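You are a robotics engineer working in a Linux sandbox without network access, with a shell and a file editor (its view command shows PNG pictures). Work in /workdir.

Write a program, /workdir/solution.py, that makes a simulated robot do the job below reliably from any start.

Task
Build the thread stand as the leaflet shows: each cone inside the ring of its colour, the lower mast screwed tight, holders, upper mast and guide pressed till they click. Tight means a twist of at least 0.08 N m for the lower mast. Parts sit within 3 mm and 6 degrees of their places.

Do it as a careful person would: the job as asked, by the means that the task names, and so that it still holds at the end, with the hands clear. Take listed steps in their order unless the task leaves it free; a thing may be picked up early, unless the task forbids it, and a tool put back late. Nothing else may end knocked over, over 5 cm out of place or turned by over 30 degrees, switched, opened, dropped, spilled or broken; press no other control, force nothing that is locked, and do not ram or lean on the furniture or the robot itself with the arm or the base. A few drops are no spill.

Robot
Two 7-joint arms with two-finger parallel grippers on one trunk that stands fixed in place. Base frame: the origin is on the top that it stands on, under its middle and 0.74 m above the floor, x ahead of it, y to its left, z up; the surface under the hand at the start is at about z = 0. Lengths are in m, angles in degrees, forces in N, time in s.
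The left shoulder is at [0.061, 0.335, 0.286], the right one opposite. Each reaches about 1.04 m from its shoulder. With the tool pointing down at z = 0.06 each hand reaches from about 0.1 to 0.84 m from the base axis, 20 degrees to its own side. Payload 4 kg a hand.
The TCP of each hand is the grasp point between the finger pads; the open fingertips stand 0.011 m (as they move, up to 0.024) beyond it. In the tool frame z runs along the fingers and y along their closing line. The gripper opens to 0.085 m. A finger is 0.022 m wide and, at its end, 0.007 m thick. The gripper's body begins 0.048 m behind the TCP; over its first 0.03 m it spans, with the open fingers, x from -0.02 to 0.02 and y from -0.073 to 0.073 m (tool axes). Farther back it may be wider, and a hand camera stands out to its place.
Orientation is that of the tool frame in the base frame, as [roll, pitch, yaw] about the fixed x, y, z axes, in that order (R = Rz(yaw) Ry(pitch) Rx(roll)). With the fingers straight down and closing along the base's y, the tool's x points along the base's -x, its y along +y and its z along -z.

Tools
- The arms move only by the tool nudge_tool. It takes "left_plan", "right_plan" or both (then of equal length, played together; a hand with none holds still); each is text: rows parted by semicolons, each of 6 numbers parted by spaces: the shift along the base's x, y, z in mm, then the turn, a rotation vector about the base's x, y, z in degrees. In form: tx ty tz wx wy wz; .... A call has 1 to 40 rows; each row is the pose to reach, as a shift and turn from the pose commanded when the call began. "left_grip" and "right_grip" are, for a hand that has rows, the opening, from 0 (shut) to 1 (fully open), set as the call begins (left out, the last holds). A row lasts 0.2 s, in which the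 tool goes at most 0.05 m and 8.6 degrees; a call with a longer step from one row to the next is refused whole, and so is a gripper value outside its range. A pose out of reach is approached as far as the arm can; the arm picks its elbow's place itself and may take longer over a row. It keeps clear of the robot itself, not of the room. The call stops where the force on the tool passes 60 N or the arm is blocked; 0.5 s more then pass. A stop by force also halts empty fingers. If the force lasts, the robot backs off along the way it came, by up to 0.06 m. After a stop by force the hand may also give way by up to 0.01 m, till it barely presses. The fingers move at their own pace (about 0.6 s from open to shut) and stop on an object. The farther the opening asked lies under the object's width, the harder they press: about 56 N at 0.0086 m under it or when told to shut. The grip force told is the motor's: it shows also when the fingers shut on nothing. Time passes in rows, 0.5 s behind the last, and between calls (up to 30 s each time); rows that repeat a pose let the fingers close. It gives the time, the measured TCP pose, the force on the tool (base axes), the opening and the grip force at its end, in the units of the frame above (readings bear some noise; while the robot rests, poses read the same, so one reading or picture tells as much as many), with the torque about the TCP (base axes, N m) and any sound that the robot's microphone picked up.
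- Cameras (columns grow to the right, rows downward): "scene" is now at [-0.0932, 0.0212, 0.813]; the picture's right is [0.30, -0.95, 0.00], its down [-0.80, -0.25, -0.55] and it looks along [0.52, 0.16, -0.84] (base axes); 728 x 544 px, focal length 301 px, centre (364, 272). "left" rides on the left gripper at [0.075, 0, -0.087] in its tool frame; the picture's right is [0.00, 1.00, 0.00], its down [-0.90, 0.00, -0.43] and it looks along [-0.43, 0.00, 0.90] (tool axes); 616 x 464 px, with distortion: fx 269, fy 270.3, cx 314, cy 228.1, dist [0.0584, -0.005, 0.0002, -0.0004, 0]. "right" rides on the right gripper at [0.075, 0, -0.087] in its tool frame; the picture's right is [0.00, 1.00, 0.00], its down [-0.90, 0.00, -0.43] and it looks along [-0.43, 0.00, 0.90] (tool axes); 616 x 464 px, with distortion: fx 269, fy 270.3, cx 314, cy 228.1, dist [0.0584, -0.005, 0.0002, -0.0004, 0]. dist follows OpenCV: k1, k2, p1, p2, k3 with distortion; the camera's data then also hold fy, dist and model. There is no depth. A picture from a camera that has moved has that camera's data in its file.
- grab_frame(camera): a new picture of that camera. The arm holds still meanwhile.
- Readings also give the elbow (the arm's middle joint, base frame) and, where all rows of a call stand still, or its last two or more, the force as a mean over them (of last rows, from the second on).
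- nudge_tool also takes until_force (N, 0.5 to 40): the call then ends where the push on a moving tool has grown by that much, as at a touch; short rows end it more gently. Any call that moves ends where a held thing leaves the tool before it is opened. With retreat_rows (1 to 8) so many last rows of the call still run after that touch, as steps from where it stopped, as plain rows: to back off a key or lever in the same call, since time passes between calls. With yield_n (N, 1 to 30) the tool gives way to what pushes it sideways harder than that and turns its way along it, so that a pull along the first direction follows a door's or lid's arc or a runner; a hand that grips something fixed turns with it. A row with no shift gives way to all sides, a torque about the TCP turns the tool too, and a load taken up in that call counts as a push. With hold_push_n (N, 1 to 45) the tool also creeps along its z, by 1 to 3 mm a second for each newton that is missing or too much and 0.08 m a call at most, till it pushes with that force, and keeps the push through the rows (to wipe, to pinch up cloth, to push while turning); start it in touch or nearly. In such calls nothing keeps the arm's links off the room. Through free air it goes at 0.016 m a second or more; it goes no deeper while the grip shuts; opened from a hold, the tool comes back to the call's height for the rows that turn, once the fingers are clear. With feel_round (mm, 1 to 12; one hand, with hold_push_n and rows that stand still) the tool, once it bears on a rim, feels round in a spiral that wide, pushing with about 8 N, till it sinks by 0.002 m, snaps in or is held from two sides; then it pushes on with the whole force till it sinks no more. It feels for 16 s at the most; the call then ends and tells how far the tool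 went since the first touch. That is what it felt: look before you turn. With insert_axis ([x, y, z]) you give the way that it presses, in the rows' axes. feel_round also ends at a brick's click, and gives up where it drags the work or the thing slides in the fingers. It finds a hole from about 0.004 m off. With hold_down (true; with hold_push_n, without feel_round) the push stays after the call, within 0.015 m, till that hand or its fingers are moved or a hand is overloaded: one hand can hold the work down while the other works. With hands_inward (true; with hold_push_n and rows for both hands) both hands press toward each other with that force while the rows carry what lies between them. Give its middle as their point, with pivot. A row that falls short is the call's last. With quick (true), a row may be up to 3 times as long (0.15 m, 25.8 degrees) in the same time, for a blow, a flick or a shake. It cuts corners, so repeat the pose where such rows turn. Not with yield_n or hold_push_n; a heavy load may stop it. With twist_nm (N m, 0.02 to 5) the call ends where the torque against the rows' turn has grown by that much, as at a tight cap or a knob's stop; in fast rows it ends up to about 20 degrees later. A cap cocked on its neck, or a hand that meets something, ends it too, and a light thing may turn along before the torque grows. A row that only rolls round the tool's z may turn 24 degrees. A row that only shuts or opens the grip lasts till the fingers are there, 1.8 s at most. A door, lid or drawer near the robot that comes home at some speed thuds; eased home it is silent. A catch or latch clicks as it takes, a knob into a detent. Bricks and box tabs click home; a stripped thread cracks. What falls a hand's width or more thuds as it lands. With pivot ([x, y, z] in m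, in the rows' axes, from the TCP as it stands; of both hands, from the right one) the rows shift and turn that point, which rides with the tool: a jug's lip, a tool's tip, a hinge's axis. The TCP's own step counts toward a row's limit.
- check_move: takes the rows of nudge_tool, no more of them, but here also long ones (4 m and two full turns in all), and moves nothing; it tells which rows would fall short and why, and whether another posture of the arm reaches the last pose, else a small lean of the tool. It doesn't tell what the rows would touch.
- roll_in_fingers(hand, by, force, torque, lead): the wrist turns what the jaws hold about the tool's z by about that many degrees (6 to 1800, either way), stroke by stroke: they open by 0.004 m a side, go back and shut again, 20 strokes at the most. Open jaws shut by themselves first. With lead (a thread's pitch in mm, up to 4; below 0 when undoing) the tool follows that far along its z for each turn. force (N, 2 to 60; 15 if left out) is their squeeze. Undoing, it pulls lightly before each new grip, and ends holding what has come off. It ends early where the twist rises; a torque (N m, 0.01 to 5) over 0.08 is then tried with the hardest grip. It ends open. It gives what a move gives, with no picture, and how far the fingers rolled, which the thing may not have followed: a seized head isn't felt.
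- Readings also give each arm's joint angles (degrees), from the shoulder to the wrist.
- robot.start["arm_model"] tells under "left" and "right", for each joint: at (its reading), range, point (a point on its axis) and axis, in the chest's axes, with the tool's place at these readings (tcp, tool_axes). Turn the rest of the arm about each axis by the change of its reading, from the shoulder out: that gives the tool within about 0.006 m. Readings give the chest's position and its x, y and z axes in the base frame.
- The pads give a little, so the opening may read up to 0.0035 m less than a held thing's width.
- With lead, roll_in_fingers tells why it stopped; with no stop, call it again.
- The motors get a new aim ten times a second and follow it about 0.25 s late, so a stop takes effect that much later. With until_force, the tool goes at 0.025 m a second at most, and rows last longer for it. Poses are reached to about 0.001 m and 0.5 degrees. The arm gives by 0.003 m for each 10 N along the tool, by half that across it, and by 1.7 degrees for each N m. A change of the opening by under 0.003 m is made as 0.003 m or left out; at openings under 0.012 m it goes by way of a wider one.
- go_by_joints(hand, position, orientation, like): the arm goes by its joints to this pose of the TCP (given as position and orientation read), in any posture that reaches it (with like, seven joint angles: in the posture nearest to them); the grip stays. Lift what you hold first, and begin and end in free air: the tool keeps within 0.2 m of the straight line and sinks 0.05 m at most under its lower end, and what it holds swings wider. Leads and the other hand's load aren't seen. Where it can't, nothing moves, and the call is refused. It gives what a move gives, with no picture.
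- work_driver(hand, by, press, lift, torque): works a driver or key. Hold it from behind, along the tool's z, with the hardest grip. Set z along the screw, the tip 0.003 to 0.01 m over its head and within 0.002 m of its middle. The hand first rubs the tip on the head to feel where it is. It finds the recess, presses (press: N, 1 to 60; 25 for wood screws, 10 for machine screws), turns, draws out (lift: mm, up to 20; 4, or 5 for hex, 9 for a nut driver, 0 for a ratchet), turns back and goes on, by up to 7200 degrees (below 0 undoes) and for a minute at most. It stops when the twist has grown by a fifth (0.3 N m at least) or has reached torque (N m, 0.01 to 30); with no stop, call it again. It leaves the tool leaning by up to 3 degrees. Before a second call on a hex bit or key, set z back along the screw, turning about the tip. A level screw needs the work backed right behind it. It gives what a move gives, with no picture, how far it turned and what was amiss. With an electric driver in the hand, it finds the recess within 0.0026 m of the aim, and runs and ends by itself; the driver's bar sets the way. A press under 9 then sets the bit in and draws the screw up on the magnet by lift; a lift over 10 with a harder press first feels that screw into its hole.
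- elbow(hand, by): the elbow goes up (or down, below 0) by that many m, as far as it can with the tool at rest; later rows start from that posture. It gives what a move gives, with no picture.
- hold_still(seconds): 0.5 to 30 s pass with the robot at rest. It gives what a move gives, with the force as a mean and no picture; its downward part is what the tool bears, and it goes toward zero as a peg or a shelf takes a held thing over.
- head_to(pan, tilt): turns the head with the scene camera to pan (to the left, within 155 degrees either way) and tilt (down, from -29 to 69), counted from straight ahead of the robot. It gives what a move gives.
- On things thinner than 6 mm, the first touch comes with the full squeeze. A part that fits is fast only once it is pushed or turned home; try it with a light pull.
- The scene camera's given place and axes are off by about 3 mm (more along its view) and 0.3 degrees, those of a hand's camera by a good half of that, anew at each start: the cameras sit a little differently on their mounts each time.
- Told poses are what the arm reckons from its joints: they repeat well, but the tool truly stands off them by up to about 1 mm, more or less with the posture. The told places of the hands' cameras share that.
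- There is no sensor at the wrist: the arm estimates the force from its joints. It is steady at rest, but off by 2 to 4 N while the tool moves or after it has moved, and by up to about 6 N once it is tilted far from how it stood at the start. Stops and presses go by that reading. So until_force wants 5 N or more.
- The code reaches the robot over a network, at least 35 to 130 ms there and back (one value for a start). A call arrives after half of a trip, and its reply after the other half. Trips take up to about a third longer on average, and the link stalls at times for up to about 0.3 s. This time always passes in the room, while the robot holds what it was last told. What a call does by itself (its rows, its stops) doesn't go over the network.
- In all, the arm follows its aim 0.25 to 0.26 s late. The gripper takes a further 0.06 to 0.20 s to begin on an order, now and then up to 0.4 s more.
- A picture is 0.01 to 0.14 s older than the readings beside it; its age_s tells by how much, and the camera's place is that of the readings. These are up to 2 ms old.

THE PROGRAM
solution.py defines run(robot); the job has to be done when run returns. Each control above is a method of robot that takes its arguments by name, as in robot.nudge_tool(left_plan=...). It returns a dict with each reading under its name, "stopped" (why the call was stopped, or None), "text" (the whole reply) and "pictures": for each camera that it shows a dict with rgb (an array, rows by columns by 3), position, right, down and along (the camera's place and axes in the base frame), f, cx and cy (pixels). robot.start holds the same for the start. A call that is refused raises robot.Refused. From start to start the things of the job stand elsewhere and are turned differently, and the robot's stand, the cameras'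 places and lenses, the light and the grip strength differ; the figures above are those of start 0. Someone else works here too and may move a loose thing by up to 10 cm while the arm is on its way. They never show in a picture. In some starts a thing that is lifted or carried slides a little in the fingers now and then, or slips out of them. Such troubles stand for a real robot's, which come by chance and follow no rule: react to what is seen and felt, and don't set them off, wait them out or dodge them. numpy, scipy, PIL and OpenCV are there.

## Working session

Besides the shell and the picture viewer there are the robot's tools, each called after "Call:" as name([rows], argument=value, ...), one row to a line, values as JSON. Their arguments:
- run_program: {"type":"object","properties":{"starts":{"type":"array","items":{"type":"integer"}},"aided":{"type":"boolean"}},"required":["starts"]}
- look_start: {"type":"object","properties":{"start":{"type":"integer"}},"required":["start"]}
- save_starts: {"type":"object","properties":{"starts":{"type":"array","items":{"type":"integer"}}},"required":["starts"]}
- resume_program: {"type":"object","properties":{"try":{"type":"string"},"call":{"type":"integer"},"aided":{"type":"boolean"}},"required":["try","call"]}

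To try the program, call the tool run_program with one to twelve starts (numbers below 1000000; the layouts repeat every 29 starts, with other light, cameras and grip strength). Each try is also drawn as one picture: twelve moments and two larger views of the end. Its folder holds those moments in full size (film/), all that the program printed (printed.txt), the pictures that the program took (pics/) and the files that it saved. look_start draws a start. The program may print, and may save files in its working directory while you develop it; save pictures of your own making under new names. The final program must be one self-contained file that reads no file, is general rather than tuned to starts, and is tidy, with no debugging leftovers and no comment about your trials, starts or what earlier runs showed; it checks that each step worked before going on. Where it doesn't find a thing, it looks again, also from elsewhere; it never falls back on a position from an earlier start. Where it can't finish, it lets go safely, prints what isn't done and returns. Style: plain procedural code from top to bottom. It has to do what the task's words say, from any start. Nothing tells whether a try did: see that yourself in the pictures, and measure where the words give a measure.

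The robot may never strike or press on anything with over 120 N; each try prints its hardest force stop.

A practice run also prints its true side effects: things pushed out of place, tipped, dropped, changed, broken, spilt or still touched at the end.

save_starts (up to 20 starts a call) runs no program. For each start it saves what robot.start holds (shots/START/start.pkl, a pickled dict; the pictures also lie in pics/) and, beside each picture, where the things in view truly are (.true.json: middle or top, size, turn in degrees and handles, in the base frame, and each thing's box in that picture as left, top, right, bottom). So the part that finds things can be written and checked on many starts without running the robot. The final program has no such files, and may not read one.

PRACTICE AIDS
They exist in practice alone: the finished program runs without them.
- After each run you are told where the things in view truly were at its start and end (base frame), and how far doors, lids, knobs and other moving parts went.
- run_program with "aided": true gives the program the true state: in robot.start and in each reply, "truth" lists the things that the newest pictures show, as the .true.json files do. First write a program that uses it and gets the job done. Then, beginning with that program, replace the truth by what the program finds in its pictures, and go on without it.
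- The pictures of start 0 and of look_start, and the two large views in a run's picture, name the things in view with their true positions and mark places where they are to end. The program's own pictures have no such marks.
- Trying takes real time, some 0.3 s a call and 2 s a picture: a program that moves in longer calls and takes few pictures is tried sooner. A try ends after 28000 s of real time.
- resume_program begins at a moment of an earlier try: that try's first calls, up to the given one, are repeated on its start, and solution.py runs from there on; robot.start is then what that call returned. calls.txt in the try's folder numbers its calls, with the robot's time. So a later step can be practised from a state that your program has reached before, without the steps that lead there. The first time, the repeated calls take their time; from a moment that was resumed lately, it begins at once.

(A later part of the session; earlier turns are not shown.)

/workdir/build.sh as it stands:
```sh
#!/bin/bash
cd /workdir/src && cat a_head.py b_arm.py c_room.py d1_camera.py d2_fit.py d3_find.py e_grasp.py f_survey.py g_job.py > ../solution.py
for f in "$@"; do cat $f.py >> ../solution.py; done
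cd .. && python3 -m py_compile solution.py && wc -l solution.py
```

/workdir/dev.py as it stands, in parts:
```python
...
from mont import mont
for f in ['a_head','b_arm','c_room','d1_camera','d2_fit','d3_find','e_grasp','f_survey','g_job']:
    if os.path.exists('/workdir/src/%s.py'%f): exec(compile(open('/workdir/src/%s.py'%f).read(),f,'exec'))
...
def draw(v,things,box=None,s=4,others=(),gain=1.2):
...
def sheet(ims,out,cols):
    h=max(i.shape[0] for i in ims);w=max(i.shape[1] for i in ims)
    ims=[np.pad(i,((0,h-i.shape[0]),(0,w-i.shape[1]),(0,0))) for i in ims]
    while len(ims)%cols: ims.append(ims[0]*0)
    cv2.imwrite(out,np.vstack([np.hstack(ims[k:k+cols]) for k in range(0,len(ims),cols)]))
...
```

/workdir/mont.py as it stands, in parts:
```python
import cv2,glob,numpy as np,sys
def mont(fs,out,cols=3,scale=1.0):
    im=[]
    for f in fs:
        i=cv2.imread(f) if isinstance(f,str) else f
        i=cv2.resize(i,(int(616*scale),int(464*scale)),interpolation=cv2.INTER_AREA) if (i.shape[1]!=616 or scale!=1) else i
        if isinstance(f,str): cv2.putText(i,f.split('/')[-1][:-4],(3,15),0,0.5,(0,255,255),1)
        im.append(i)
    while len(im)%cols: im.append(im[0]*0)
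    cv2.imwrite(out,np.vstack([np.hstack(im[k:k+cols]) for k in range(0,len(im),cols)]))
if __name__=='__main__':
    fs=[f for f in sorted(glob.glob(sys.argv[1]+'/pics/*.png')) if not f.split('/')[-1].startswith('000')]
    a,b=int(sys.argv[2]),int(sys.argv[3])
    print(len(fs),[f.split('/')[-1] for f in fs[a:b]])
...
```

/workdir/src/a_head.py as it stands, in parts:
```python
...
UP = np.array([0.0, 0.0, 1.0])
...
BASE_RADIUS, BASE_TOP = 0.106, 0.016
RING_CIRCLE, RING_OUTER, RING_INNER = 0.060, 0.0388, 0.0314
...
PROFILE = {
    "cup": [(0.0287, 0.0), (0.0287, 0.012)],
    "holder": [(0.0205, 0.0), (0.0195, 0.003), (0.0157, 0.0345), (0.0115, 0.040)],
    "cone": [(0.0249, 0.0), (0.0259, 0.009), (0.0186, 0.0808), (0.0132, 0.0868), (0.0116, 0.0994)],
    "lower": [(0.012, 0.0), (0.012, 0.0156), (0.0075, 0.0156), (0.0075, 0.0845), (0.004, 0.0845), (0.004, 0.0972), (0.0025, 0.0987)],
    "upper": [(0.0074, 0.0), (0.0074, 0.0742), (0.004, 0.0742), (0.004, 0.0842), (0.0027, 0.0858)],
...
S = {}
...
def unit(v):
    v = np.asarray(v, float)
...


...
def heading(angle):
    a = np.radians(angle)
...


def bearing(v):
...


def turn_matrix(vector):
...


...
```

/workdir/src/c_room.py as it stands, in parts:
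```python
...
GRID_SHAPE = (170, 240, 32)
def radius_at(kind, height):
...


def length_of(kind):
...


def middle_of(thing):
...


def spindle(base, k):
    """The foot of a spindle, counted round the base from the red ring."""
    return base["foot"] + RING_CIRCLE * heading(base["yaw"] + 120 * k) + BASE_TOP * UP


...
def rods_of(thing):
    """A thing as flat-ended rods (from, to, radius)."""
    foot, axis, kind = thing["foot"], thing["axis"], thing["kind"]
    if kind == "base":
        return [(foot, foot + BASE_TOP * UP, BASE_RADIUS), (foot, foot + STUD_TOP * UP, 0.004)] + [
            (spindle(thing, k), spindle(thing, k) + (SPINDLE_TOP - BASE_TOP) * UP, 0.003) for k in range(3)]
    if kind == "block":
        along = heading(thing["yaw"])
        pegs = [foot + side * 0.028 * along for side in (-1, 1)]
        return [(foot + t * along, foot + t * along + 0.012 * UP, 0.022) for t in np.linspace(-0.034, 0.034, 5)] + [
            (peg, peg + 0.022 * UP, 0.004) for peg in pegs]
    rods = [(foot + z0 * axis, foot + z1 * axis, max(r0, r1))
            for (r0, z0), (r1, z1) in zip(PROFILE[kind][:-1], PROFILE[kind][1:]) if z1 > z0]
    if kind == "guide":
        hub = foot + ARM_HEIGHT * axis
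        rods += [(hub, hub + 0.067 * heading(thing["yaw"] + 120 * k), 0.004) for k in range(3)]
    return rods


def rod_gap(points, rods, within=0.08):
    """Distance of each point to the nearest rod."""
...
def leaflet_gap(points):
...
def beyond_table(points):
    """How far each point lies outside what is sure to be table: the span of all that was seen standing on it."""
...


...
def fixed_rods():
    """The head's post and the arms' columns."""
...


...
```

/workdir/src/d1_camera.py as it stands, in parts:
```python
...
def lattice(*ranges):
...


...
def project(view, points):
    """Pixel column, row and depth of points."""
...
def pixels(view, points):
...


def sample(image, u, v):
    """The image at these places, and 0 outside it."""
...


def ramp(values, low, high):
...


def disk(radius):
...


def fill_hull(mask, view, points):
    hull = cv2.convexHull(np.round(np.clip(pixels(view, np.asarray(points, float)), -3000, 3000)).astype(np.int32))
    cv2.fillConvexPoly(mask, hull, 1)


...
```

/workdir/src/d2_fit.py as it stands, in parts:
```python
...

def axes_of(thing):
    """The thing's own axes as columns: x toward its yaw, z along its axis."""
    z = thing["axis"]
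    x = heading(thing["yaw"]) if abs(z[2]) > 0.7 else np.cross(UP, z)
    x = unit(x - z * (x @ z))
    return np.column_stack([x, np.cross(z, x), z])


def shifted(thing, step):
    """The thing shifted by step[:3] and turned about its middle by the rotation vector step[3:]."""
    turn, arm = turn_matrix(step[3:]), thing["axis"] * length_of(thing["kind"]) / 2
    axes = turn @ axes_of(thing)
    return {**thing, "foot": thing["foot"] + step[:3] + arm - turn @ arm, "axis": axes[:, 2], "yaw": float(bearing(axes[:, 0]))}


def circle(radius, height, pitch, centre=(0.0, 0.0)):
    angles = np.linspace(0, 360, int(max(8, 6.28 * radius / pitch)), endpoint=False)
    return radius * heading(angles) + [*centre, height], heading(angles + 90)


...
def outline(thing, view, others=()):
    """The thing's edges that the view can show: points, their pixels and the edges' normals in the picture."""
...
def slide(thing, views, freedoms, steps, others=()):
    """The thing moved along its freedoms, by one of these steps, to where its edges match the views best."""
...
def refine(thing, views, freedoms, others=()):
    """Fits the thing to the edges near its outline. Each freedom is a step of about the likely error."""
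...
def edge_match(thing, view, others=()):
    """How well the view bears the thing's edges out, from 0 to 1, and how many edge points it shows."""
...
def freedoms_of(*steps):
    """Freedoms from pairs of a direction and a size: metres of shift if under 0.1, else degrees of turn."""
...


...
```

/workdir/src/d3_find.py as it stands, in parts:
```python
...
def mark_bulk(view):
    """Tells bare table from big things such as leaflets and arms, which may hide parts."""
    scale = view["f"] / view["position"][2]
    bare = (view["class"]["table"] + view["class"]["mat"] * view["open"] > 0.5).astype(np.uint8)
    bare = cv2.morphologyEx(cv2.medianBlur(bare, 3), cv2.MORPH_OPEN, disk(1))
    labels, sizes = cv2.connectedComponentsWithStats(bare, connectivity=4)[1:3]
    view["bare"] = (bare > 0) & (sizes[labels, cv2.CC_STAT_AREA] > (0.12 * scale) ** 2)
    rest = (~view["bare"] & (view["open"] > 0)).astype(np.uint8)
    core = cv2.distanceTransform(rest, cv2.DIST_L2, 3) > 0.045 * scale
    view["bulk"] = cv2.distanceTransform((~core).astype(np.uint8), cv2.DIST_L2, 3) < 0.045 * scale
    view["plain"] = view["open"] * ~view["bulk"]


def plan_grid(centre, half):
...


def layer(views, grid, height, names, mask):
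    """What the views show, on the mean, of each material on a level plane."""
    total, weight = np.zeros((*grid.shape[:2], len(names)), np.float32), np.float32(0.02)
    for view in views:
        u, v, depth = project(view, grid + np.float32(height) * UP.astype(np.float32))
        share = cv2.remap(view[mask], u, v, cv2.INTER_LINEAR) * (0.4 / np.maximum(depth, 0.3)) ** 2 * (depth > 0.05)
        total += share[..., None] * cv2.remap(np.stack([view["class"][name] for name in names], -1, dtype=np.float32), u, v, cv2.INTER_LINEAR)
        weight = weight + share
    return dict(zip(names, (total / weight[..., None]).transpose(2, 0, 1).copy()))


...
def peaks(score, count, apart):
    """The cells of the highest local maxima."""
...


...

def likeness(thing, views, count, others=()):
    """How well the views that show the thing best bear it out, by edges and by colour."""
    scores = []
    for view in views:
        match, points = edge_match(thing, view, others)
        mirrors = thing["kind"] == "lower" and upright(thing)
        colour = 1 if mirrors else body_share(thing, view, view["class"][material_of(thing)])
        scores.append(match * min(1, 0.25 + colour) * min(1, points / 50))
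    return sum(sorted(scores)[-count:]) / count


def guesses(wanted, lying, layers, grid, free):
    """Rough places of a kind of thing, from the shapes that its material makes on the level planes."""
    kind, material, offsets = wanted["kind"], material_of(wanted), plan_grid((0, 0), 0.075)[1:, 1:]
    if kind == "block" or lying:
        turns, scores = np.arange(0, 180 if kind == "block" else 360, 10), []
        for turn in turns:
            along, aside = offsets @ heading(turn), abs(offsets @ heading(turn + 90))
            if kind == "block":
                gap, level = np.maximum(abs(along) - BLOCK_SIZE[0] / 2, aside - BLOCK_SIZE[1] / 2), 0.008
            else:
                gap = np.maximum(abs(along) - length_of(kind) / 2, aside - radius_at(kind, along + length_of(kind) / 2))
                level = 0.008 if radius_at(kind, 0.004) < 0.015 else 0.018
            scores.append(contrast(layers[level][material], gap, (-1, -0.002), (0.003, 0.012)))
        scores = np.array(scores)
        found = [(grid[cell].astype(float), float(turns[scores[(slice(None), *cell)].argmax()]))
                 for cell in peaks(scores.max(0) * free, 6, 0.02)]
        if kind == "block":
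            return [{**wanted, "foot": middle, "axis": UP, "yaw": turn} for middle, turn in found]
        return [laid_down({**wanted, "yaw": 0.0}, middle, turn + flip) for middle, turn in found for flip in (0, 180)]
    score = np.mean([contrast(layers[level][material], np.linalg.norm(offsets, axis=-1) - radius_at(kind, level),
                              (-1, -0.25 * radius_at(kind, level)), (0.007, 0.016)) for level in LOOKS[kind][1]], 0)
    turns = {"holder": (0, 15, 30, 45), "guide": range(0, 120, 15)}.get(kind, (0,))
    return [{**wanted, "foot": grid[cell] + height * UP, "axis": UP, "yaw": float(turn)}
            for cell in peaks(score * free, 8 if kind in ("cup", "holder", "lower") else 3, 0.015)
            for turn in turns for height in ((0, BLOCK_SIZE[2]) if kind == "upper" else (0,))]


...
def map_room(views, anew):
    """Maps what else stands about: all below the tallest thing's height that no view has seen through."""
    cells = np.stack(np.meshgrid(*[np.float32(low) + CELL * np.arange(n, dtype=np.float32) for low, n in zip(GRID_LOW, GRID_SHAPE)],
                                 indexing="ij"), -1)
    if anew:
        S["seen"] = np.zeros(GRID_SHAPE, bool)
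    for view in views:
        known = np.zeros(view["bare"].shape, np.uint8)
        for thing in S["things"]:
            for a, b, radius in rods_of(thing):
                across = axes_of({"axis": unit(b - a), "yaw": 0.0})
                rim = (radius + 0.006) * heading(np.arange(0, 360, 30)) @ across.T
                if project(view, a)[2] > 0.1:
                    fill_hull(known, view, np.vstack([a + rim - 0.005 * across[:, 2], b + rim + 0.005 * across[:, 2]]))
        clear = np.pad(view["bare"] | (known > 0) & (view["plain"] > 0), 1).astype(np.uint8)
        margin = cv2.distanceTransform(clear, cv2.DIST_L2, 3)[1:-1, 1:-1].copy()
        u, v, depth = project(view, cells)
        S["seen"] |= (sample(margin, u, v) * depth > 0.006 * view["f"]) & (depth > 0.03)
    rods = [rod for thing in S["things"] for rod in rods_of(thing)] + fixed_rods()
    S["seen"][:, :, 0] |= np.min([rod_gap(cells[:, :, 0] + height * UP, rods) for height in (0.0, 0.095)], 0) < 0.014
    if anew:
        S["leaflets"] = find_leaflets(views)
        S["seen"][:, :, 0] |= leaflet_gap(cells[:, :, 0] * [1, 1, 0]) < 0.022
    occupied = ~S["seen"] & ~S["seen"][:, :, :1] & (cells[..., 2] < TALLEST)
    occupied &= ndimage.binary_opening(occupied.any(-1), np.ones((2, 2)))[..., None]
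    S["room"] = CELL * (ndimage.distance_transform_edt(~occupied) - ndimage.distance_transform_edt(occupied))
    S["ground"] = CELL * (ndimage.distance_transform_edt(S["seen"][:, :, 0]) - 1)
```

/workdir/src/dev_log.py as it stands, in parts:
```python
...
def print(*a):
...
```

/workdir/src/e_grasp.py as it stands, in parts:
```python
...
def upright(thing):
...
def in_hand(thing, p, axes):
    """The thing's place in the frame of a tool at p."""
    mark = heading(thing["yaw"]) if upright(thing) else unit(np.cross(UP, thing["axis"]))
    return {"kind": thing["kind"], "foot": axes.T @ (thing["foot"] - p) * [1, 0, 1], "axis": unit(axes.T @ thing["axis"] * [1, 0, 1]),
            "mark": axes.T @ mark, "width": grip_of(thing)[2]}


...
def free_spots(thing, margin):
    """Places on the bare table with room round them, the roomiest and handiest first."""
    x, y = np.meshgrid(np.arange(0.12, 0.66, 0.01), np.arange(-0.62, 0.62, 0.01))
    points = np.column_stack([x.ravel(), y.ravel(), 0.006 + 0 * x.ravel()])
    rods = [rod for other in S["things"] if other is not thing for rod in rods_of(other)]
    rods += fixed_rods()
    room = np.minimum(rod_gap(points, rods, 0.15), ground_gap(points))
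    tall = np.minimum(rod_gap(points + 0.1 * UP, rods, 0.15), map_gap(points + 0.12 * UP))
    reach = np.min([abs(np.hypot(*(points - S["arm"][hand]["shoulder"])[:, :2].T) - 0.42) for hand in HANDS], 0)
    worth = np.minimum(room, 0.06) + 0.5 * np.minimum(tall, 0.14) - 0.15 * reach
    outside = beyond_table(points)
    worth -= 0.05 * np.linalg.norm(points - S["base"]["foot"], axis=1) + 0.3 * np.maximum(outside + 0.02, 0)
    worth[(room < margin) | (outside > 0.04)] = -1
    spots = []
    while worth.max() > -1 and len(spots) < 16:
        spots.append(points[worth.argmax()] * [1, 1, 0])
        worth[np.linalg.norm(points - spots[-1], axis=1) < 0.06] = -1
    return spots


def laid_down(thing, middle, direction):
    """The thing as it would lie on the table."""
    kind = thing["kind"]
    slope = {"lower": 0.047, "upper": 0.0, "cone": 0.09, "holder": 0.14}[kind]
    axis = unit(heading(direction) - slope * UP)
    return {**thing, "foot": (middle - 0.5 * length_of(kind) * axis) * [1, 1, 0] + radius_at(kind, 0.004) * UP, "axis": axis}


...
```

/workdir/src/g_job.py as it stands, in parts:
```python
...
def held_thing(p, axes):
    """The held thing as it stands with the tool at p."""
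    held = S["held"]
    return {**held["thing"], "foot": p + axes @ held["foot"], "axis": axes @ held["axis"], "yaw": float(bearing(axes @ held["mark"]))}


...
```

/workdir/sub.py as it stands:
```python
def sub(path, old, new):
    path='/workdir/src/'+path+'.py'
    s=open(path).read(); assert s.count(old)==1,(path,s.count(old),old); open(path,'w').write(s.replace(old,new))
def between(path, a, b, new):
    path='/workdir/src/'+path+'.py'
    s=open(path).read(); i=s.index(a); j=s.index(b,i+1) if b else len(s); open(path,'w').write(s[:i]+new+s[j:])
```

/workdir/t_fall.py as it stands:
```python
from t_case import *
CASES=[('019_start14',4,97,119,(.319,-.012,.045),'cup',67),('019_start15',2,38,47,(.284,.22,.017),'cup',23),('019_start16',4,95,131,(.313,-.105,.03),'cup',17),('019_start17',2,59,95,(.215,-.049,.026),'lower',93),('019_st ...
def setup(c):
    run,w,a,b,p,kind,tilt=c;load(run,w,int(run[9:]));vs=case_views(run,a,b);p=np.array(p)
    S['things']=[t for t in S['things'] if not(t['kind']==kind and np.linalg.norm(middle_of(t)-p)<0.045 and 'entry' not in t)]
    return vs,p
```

```bash
cd /workdir; cat > q.py <<'E'
from sub import *
between('d2_fit','def axes_of','def circle','''def shifted(thing, step):
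    """The thing shifted by step[:3] and turned about its middle by the rotation vector step[3:]."""
    turn, arm = turn_matrix(step[3:]), thing["axis"] * length_of(thing["kind"]) / 2
    mark, _, axis = (turn @ axes_of(thing)).T
    return {**thing, "foot": thing["foot"] + step[:3] + arm - turn @ arm, "axis": axis, "yaw": yaw_of(axis, mark)}


''')
sub('c_room','''def spindle(base, k):''','''def axes_of(thing):
    """The thing's own axes as columns: it is turned to its yaw, then tipped straight over onto its axis."""
    x, z = heading(thing["yaw"]), thing["axis"]
    x = unit(x - (x @ z) * (z + UP) / (1.000001 + z[2]))
    return np.column_stack([x, np.cross(z, x), z])


def yaw_of(axis, mark):
    """The yaw of a thing with this axis whose own x points along the mark."""
    return float(bearing(mark - mark[2] * (axis + UP) / (1.000001 + axis[2])))


def tilt_of(thing):
    return float(np.degrees(np.arccos(np.clip(thing["axis"][2], -1, 1))))


def spindle(base, k):''')
sub('c_room','''hub + 0.067 * heading(thing["yaw"] + 120 * k), 0.004)''','''hub + 0.067 * axes_of(thing) @ heading(120 * k), 0.004)''')
sub('d3_find','''laid_down({**wanted, "yaw": 0.0}, middle, turn + flip)''','''laid_down(wanted, middle, turn + flip)''')
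sub('e_grasp','''    mark = heading(thing["yaw"]) if upright(thing) else unit(np.cross(UP, thing["axis"]))
''','')
sub('e_grasp','''"mark": axes.T @ mark,''','''"mark": axes.T @ axes_of(thing)[:, 0],''')
sub('e_grasp','''    return {**thing, "foot": (middle - 0.5 * length_of(kind) * axis) * [1, 1, 0] + radius_at(kind, 0.004) * UP, "axis": axis}''',
'''    foot = (middle - 0.5 * length_of(kind) * axis) * [1, 1, 0] + radius_at(kind, 0.004) * UP
    return {**thing, "foot": foot, "axis": axis, "yaw": direction + 90.0}''')
sub('g_job','''    held = S["held"]
    return {**held["thing"], "foot": p + axes @ held["foot"], "axis": axes @ held["axis"], "yaw": float(bearing(axes @ held["mark"]))}''',
'''    held = S["held"]
    axis = axes @ held["axis"]
    return {**held["thing"], "foot": p + axes @ held["foot"], "axis": axis, "yaw": yaw_of(axis, axes @ held["mark"])}''')
sub('d1_camera','''def fill_hull(mask, view, points):
    hull = cv2.convexHull(np.round(np.clip(pixels(view, np.asarray(points, float)), -3000, 3000)).astype(np.int32))
    cv2.fillConvexPoly(mask, hull, 1)
''','''def fill_hull(mask, view, points, value=1):
    hull = cv2.convexHull(np.round(np.clip(pixels(view, np.asarray(points, float)), -3000, 3000)).astype(np.int32))
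    cv2.fillConvexPoly(mask, hull, value)


def fill_rods(mask, view, rods, margin):
    for a, b, radius in rods:
        axes = axes_of({"axis": unit(b - a), "yaw": 0.0})
        rim = (radius + margin) * heading(np.arange(0, 360, 15)) @ axes.T
        if project(view, a)[2] > 0.1:
            fill_hull(mask, view, np.vstack([a + rim - margin * axes[:, 2], b + rim + margin * axes[:, 2]]))
''')
between('d3_find','''        for thing in S["things"]:
            for a, b, radius in rods_of(thing):
                across''','''        clear = np.pad''','''        fill_rods(known, view, rods, 0.0055)
''')
sub('d3_find','''    if anew:
        S["seen"] = np.zeros(GRID_SHAPE, bool)
''','''    rods = [rod for thing in S["things"] for rod in rods_of(thing)]
    if anew:
        S["seen"] = np.zeros(GRID_SHAPE, bool)
''')
sub('d3_find','''    rods = [rod for thing in S["things"] for rod in rods_of(thing)] + fixed_rods()
''','''    rods += fixed_rods()
''')
E
python3 q.py
cat > src/d4_fallen.py <<'E'


# ---------------------------------------------------------------- finding a part that has fallen or leans

VOXEL, SEARCH_REACH, PART_REACH = 0.0025, 14, 29


def unexplained(view, things):
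    """The pixels of a view in which neither these things nor the base's markings account for an edge."""
    known, base, round_about = np.zeros(view["open"].shape, np.uint8), S["base"], heading(np.arange(0, 360, 10))
    fill_rods(known, view, rods_of(base)[:1], 0.003)
    fill_hull(known, view, base["foot"] + BASE_TOP * UP + (BASE_RADIUS - 0.004) * round_about, 0)
    for k in range(3):
        fill_hull(known, view, spindle(base, k) + (RING_OUTER + 0.002) * round_about)
        fill_hull(known, view, spindle(base, k) + (RING_INNER - 0.003) * round_about, 0)
    fill_rods(known, view, rods_of(base)[1:] + [rod for thing in things if thing is not base for rod in rods_of(thing)], 0.002)
    return view["open"] * (1 - cv2.dilate(known, disk(1)))


def strange_spots(views):
    """Where the views agree on edges that nothing known accounts for, the plainest near the last loss first."""
    grid = plan_grid(S["base"]["foot"], 0.6)
    views = [{**view, "new": unexplained(view, S["things"]), "class": {"edge": ramp(np.linalg.norm(view["edges"], axis=-1), 0.4, 0.8)}}
             for view in views]
    score = np.max([cv2.GaussianBlur(layer(views, grid, level, ["edge"], "new")["edge"], (0, 0), 6) for level in (0.01, 0.03, 0.06)], 0)
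    score -= 0.3 * np.linalg.norm((grid - S.get("last held at", S["base"]["foot"]))[..., :2], axis=-1)
    spots = [grid[cell].astype(float) for cell in peaks(score, 40, 0.04)]
    return [{"kind": "spot", "foot": spot + 0.02 * UP, "axis": UP} for spot in spots
            if leaflet_gap(spot[None])[0] > 0.012 and rod_gap(spot[None], fixed_rods())[0] > 0.018 and beyond_table(spot) < 0.15]


def edge_volumes(view, centre, others):
    """For eight directions in the picture, how strong an unexplained edge the view shows at each voxel round a point."""
    side = VOXEL * np.arange(-SEARCH_REACH - PART_REACH, SEARCH_REACH + PART_REACH + 1, dtype=np.float32)
    u, v, _ = project(view, lattice(side, side, side) + centre.astype(np.float32))
    new, volumes = unexplained(view, others), []
    for angle in range(0, 360, 45):
        response = np.maximum(view["edges"] @ np.float32(heading(angle)[:2]), 0) ** 2 * new
        response = np.maximum(cv2.GaussianBlur(cv2.dilate(response, disk(2)), (0, 0), 1.5), 0.25 * (1 - new))
        volumes.append((255 * sample(response - 0.25, u, v) + 64).astype(np.uint8).reshape([len(side)] * 3))
    return volumes


def attitudes(sort, centre):
    """The part with its middle at a point, turned every way in which it could be found there."""
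    count = 700 if length_of(sort["kind"]) > 0.05 else 300
    heights = 1 - (2 * np.arange(count) + 1) / count
    axes = np.sqrt(1 - heights ** 2)[:, None] * heading(137.5 * np.arange(count)) + heights[:, None] * UP
    yaws = {"holder": (0, 20, 40), "guide": range(0, 120, 12)}.get(sort["kind"], (0,))
    return [{**sort, "foot": centre - axis * length_of(sort["kind"]) / 2, "axis": axis, "yaw": float(yaw)} for axis in axes for yaw in yaws]


def lowest_point(thing):
    return min(min(a[2], b[2]) - radius * np.hypot(*unit(b - a)[:2]) for a, b, radius in rods_of(thing))


def edge_tally(thing, views, others):
    """How many more of the thing's edges the views bear out than chance would."""
    return sum((match - 0.35) * count for match, count in (edge_match(thing, view, others) for view in views))


def fit_freely(thing, views, others):
    """Fits a part that may lean any way."""
    x, y, z = axes_of(thing).T
    freedoms = freedoms_of((x, 0.002), (y, 0.002), (z, 0.002), (x, 4), (y, 4), *[(z, 6)] * (thing["kind"] in ("holder", "guide")))
    thing = slide(thing, views, freedoms, lattice(*[np.linspace(-1, 1, 3)] * len(freedoms)), others)
    return refine(refine(thing, views, freedoms, others), views, freedoms, others)


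def find_fallen(sort, spot, views, others):
    """The likeliest place of a part that rests anyhow within a few centimetres of a spot."""
    centre, size = np.r_[spot[:2], max(spot[2], VOXEL * SEARCH_REACH)], 2 * SEARCH_REACH + 1
    volumes, trials = [edge_volumes(view, centre, others) for view in views], []
    for thing in attitudes(sort, centre):
        total = np.zeros([size] * 3, np.float32)
        for view, volume in zip(views, volumes):
            points, _, normals = outline(thing, view)
            keep = slice(None, None, len(points) // 70 + 1)
            cells = np.round((points[keep] - centre) / VOXEL).astype(int) + PART_REACH
            ways = np.round(2 * bearing(normals[keep]) / 45).astype(int) % 8
            found = np.zeros([size] * 3, np.uint16)
            for way, (i, j, k) in zip(ways, cells):
                found += volume[way][i:i + size, j:j + size, k:k + size]
            total += (found / np.float32(255) - 0.3 * len(cells)) / np.sqrt(len(cells) + 1)
        total[:, :, :max(int(SEARCH_REACH - (lowest_point(thing) + 0.003) / VOXEL), 0)] = -99
        step = VOXEL * (np.array(np.unravel_index(total.argmax(), total.shape)) - SEARCH_REACH)
        trials.append((total.max(), {**thing, "foot": thing["foot"] + step}))
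    picked = []
    for _, thing in sorted(trials, key=lambda trial: -trial[0]):
        if len(picked) < 10 and sum(thing["axis"] @ other["axis"] > 0.94 for other in picked) < 2:
            picked.append(thing)
    thing = max((fit_freely(thing, views, others) for thing in picked), key=lambda thing: edge_tally(thing, views, others))
    return {**thing, "likeness": likeness(thing, views, min(len(views), 3), others)}
E
sed -i 's/d3_find.py/d3_find.py d4_fallen.py/' build.sh; sed -i "s/'d3_find',/'d3_find','d4_fallen',/" dev.py
python3 - <<'E'
import sys;sys.path.insert(0,'/workdir')
from sub import *
between('f_survey','def strange_spots','def look_for_base','')
E
cat > q.py <<'E'
from t_fall import *
ims=[]
for c in CASES[int(sys.argv[1])::2]:
    vs,p=setup(c);S['last held at']=p+[0.05,0,0]
    t0=time.time();sp=strange_spots(vs[:8]);print(c[0],[np.round(1000*(s['foot']-p))[:2] for s in sp[:4]],'%.0fs'%(time.time()-t0))
    near=sorted(vs,key=lambda v:np.linalg.norm(v['position']-p)+(sample(v['open'],*pixels(v,p[None]).T)[0]<0.5))[:3]
    t0=time.time();t=find_fallen({'kind':c[5]},sp[0]['foot'],near,S['things'])
    print('   ',np.round(1000*(middle_of(t)-p),1),'tilt %.0f/%d'%(tilt_of(t),c[6]),'lik %.2f'%t['likeness'],[round(edge_match(t,v,S['things'])[0],2) for v in near],[round(np.linalg.norm(v['position']-p),2) for v in near],'%.0fs'%(time.time()-t0))
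    ims+=[draw(v,[t],s=3,others=S['things'])[::1,::1] for v in near]
sheet([cv2.resize(i,(260,260),interpolation=cv2.INTER_AREA) for i in ims],'tmp/x%s.png'%sys.argv[1],3)
E
python3 q.py 0 > tmp/o0 2>&1 & python3 q.py 1 > tmp/o1 2>&1; wait; cat tmp/o0 tmp/o1; python3 -c "
from dev import *
sheet([cv2.imread('tmp/x0.png'),cv2.imread('tmp/x1.png')],'tmp/x.png',2)"
```

```text
Traceback (most recent call last):
  File "/workdir/q.py", line 5, in <module>
    t0=time.time();sp=strange_spots(vs[:8]);print(c[0],[np.round(1000*(s['foot']-p))[:2] for s in sp[:4]],'%.0fs'%(time.time()-t0))
                      ~~~~~~~~~~~~~^^^^^^^^
  File "d4_fallen", line 25, in strange_spots
    def draw(v,things,box=None,s=4,others=(),gain=1.2):
                                         ^^^^^^^^^^^^^^
  File "d3_find", line 41, in layer
ValueError: non-broadcastable output operand with shape (480,480,1) doesn't match the broadcast shape (480,480,480)
Traceback (most recent call last):
  File "/workdir/q.py", line 5, in <module>
    t0=time.time();sp=strange_spots(vs[:8]);print(c[0],[np.round(1000*(s['foot']-p))[:2] for s in sp[:4]],'%.0fs'%(time.time()-t0))
                      ~~~~~~~~~~~~~^^^^^^^^
  File "d4_fallen", line 25, in strange_spots
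    def draw(v,things,box=None,s=4,others=(),gain=1.2):
                                         ^^^^^^^^^^^^^^
  File "d3_find", line 41, in layer
ValueError: non-broadcastable output operand with shape (480,480,1) doesn't match the broadcast shape (480,480,480)[ WARN:0@0.358] global loadsave.cpp:275 findDecoder imread_('tmp/x0.png'): can't open/read file: check file path/integrity
[ WARN:0@0.358] global loadsave.cpp:275 findDecoder imread_('tmp/x1.png'): can't open/read file: check file path/integrity
Traceback (most recent call last):
  File "<string>", line 3, in <module>
    sheet([cv2.imread('tmp/x0.png'),cv2.imread('tmp/x1.png')],'tmp/x.png',2)
    ~~~~~^^^^^^^^^^^^^^^^^^^^^^^^^^^^^^^^^^^^^^^^^^^^^^^^^^^^^^^^^^^^^^^^^^^
  File "/workdir/dev.py", line 36, in sheet
    h=max(i.shape[0] for i in ims);w=max(i.shape[1] for i in ims)
  File "/workdir/dev.py", line 36, in <genexpr>
    h=max(i.shape[0] for i in ims);w=max(i.shape[1] for i in ims)
          ^^^^^^^
AttributeError: 'NoneType' object has no attribute 'shape'
```

```bash
cd /workdir; python3 - <<'E'
import sys;sys.path.insert(0,'/workdir')
from sub import *
sub('d3_find','''        total += share[..., None] * cv2.remap(np.stack([view["class"][name] for name in names], -1, dtype=np.float32), u, v, cv2.INTER_LINEAR)
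''','''        images = np.stack([view["class"][name] for name in names], -1, dtype=np.float32)
        total += share[..., None] * cv2.remap(images, u, v, cv2.INTER_LINEAR).reshape(total.shape)
''')
E
python3 q.py 0 > tmp/o0 2>&1 & python3 q.py 1 > tmp/o1 2>&1; wait; cat tmp/o0 tmp/o1; python3 -c "
from dev import *
sheet([cv2.imread('tmp/x0.png'),cv2.imread('tmp/x1.png')],'tmp/x.png',2)"
```

```text
019_start14 [array([ 88., 551.]), array([-2., 16.]), array([118., 479.]), array([420.,  -4.])] 0s
    [ 50.5 514.4 -41.8] tilt 4/67 lik 0.00 [0.0, 0.0, 0.0] [np.float64(0.2), np.float64(0.2), np.float64(0.2)] 1s
019_start16 [array([ 7., 10.]), array([-208.,  563.]), array([ 387., -170.])] 0s
    [ 1.3  2.4 -1. ] tilt 16/17 lik 0.67 [0.8, 0.8, 0.41] [np.float64(0.21), np.float64(0.21), np.float64(0.22)] 5s
019_start19 [array([ 546., -150.]), array([541.,   5.]), array([1., 0.]), array([ 211., -227.])] 0s
    [ 509.3 -186.9  -22.9] tilt 4/0 lik 0.00 [0.0, 0.0, 0.0] [np.float64(0.19), np.float64(0.19), np.float64(0.25)] 3s
019_start15 [array([-116., -575.]), array([24., -5.]), array([434., -95.]), array([351.,  33.])] 0s
    [-153.4 -611.5  -13.8] tilt 4/23 lik 0.00 [0.0, 0.0, 0.0] [np.float64(0.23), np.float64(0.27), np.float64(0.43)] 2s
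019_start17 [array([24., 10.]), array([479.,  93.]), array([ 16., 600.])] 0s
    [ 4.  -2.4 -4.9] tilt 94/93 lik 0.48 [0.49, 0.51, 0.45] [np.float64(0.24), np.float64(0.26), np.float64(0.29)] 6s
```

```bash
cd /workdir; python3 - <<'E'
import sys;sys.path.insert(0,'/workdir')
from sub import *
sub('d3_find','''def layer(views, grid, height, names, mask):
    """What the views show, on the mean, of each material on a level plane."""
    total, weight = np.zeros((*grid.shape[:2], len(names)), np.float32), np.float32(0.02)''','''def layer(views, grid, height, names, mask, blank=0.02):
    """What the views show, on the mean, of each material on a level plane; `blank` views that show nothing count with them."""
    total, weight = np.zeros((*grid.shape[:2], len(names)), np.float32), np.float32(blank)''')
sub('d4_fallen','''layer(views, grid, level, ["edge"], "new")''','''layer(views, grid, level, ["edge"], "new", 0.7)''')
sub('d4_fallen','''score -= 0.3 *''','''score -= 0.5 *''')
sub('d4_fallen','''beyond_table(spot) < 0.15''','''beyond_table(spot) < 0.12''')
E
python3 q.py 0 > tmp/o0 2>&1 & python3 q.py 1 > tmp/o1 2>&1; wait; cat tmp/o0 tmp/o1; python3 -c "
from dev import *
sheet([cv2.imread('tmp/x0.png'),cv2.imread('tmp/x1.png')],'tmp/x.png',2)"
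```

```text
019_start14 [array([ 0., 16.])] 0s
    [-0.2  0.1 -0.6] tilt 67/67 lik 0.69 [0.72, 0.74, 0.6] [np.float64(0.2), np.float64(0.2), np.float64(0.2)] 5s
019_start16 [array([-8., 20.]), array([322.,  90.]), array([ 382., -170.])] 0s
    [ 1.2  2.2 -0.3] tilt 17/17 lik 0.67 [0.79, 0.81, 0.42] [np.float64(0.21), np.float64(0.21), np.float64(0.22)] 4s
019_start19 [array([4., 0.]), array([ 211., -227.]), array([  81., -307.]), array([ -89., -465.])] 0s
    [-0.1  0.2 -1. ] tilt 0/0 lik 0.62 [0.67, 0.66, 0.53] [np.float64(0.19), np.float64(0.19), np.float64(0.25)] 6s
019_start15 [array([24., -2.]), array([116., -90.]), array([229.,  -2.]), array([-129., -572.])] 0s
    [ 0.9 -1.5  2.3] tilt 8/23 lik 0.57 [0.54, 0.53, 0.65] [np.float64(0.23), np.float64(0.27), np.float64(0.43)] 4s
019_start17 [array([24.,  5.])] 0s
    [-1.2 -4.  -5.4] tilt 82/93 lik 0.48 [0.51, 0.52, 0.42] [np.float64(0.24), np.float64(0.26), np.float64(0.29)] 6s
```

View /workdir/tmp/x.png

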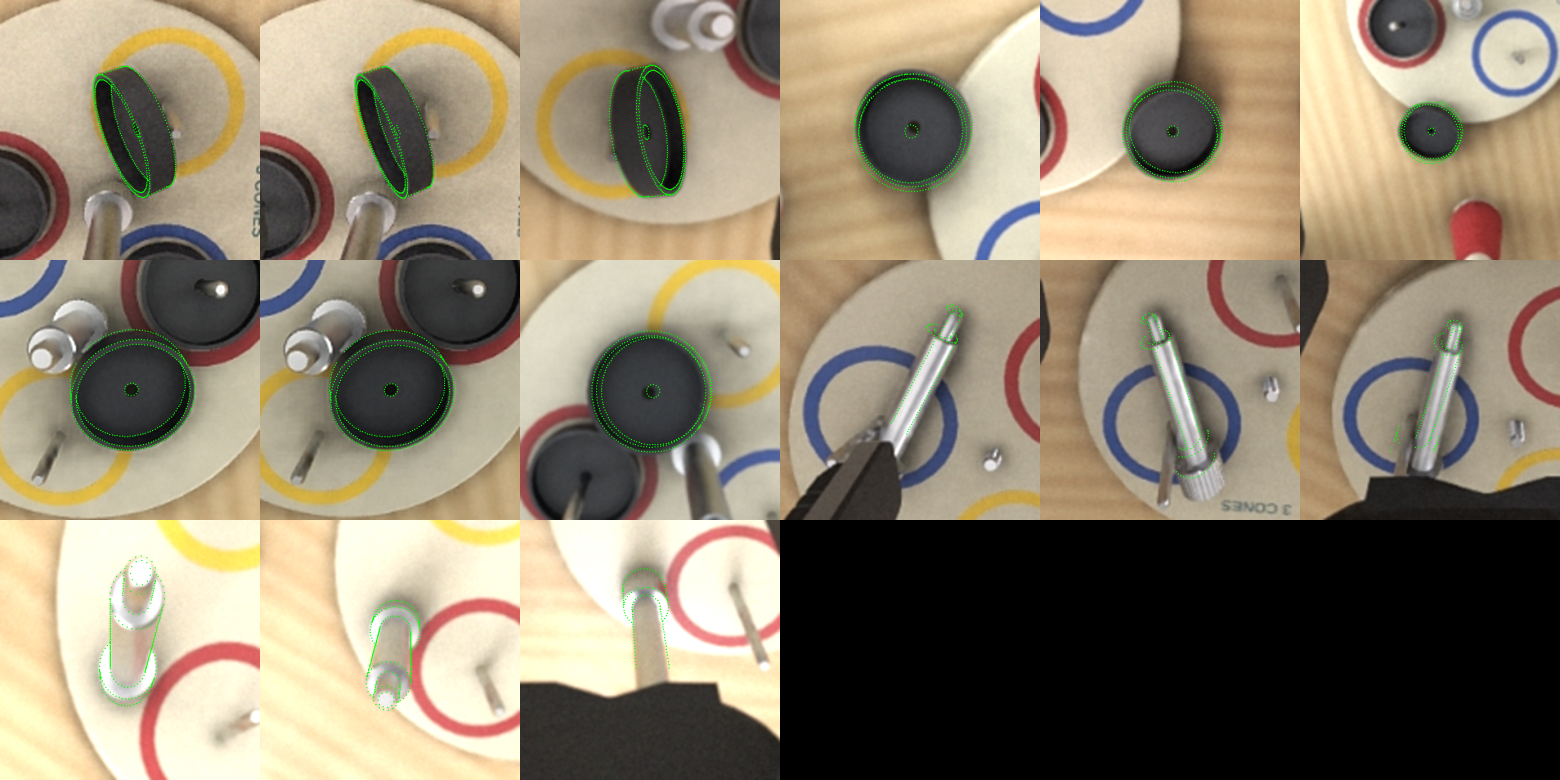

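```bash
cd /workdir; python3 - <<'E'
import sys;sys.path.insert(0,'/workdir')
from sub import *
between('d4_fallen','def edge_volumes','def attitudes','''def edge_volumes(views, centre, others):
    """For each view and eight directions in it, how strong an unexplained edge shows at each voxel round a point:
    from 150 for none to 250, and 0 inside the table or a known thing."""
    side = VOXEL * np.arange(-SEARCH_REACH - PART_REACH, SEARCH_REACH + PART_REACH + 1, dtype=np.float32)
    voxels, volumes = lattice(side, side, side) + centre.astype(np.float32), []
    free = clearance(voxels, others) > -0.003
    for view in views:
        (u, v, _), new = project(view, voxels), unexplained(view, others)
        volumes.append([])
        for angle in range(0, 360, 45):
            response = np.maximum(view["edges"] @ np.float32(heading(angle)[:2]), 0) ** 2 * new
            response = np.maximum(cv2.GaussianBlur(cv2.dilate(response, disk(1)), (0, 0), 1.5), 0.25 * (1 - new))
            volumes[-1].append((free * (175 + 100 * sample(response - 0.25, u, v))).astype(np.uint8).reshape([len(side)] * 3))
    return volumes


''')
between('d4_fallen','def lowest_point','def fit_freely','''def edge_tally(thing, views, others):
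    """How many more of the thing's edges the views bear out than chance would; less if it is sunk in something."""
    rims = np.vstack([circle(radius, height, 0.01)[0] for radius, height in PROFILE[thing["kind"]]])
    sunk = -clearance(thing["foot"] + rims @ axes_of(thing).T, others).min()
    matches, counts = np.array([edge_match(thing, view, others) for view in views]).T
    return (matches - 0.35 - 40 * max(sunk - 0.002, 0)) @ counts


''')
sub('d4_fallen','''def edge_volumes(''','''def clearance(points, things):
    return np.minimum(rod_gap(points, [rod for thing in things if thing["kind"] != "block" for rod in rods_of(thing)], 0.01), points[..., 2])


def edge_volumes(''')
sub('d4_fallen','''[edge_volumes(view, centre, others) for view in views], []''','''edge_volumes(views, centre, others), []''')
sub('d4_fallen','''            total += (found / np.float32(255) - 0.3 * len(cells)) / np.sqrt(len(cells) + 1)
        total[:, :, :max(int(SEARCH_REACH - (lowest_point(thing) + 0.003) / VOXEL), 0)] = -99
''','''            total += (found - np.float32(175 * len(cells))) / np.sqrt(len(cells) + 1)
''')
sub('d4_fallen','''    thing = max((fit_freely(thing, views, others) for thing in picked), key=lambda thing: edge_tally(thing, views, others))
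''','''    for count in (3, 1):
        picked += [fit_freely(thing, views, others) for thing in picked]
        picked = sorted(picked, key=lambda thing: -edge_tally(thing, views, others))[:count]
    thing = picked[0]
''')
sub('d4_fallen','''if len(picked) < 10 and sum(thing["axis"] @ other["axis"] > 0.94 for other in picked) < 2:''','''if len(picked) < 16 and sum(thing["axis"] @ other["axis"] > 0.94 for other in picked) < 4:''')
E
cat >> q.py <<'E'
if sys.argv[1]=='1':
    c=CASES[1];vs,p=setup(c);near=sorted(vs,key=lambda v:np.linalg.norm(v['position']-p)+(sample(v['open'],*pixels(v,p[None]).T)[0]<0.5))[:3]
    out=unit((p-S['base']['foot'])*[1,1,0]);ax=out*np.sin(0.4)+UP*np.cos(0.4)
    t={'kind':'cup','foot':p-0.006*ax,'axis':ax,'yaw':0.0};t=fit_freely(t,near,S['things']);print('true',tilt_of(t),middle_of(t)-p,edge_tally(t,near,S['things']),[edge_match(t,v,S['things']) for v in near])
E
python3 q.py 0 > tmp/o0 2>&1 & python3 q.py 1 > tmp/o1 2>&1; wait; cat tmp/o0 tmp/o1
```

```text
019_start14 [array([ 0., 16.])] 0s
    [-0.2  0.1 -0.6] tilt 67/67 lik 0.68 [0.72, 0.73, 0.59] [np.float64(0.2), np.float64(0.2), np.float64(0.2)] 7s
019_start16 [array([-8., 20.]), array([322.,  90.]), array([ 382., -170.])] 0s
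    [ 1.3  2.5 -1.1] tilt 16/17 lik 0.67 [0.8, 0.8, 0.42] [np.float64(0.21), np.float64(0.21), np.float64(0.22)] 8s
019_start19 [array([4., 0.]), array([ 211., -227.]), array([  81., -307.]), array([ -89., -465.])] 0s
    [-0.1  0.2 -1. ] tilt 0/0 lik 0.63 [0.68, 0.65, 0.55] [np.float64(0.19), np.float64(0.19), np.float64(0.25)] 8s
019_start15 [array([24., -2.]), array([116., -90.]), array([229.,  -2.]), array([-129., -572.])] 0s
    [ 0.3 -1.1  1. ] tilt 23/23 lik 0.66 [0.62, 0.61, 0.76] [np.float64(0.23), np.float64(0.27), np.float64(0.43)] 6s
019_start17 [array([24.,  5.])] 0s
    [-1.4 -1.8  3.6] tilt 93/93 lik 0.49 [0.37, 0.55, 0.56] [np.float64(0.24), np.float64(0.26), np.float64(0.29)] 7s
true 21.360888652778424 [ 0.0005 -0.0003 -0.    ] 294.9940771999918 [(0.6812085245853081, 405), (0.652219187109203, 345), (0.6119861351401247, 216)]
```

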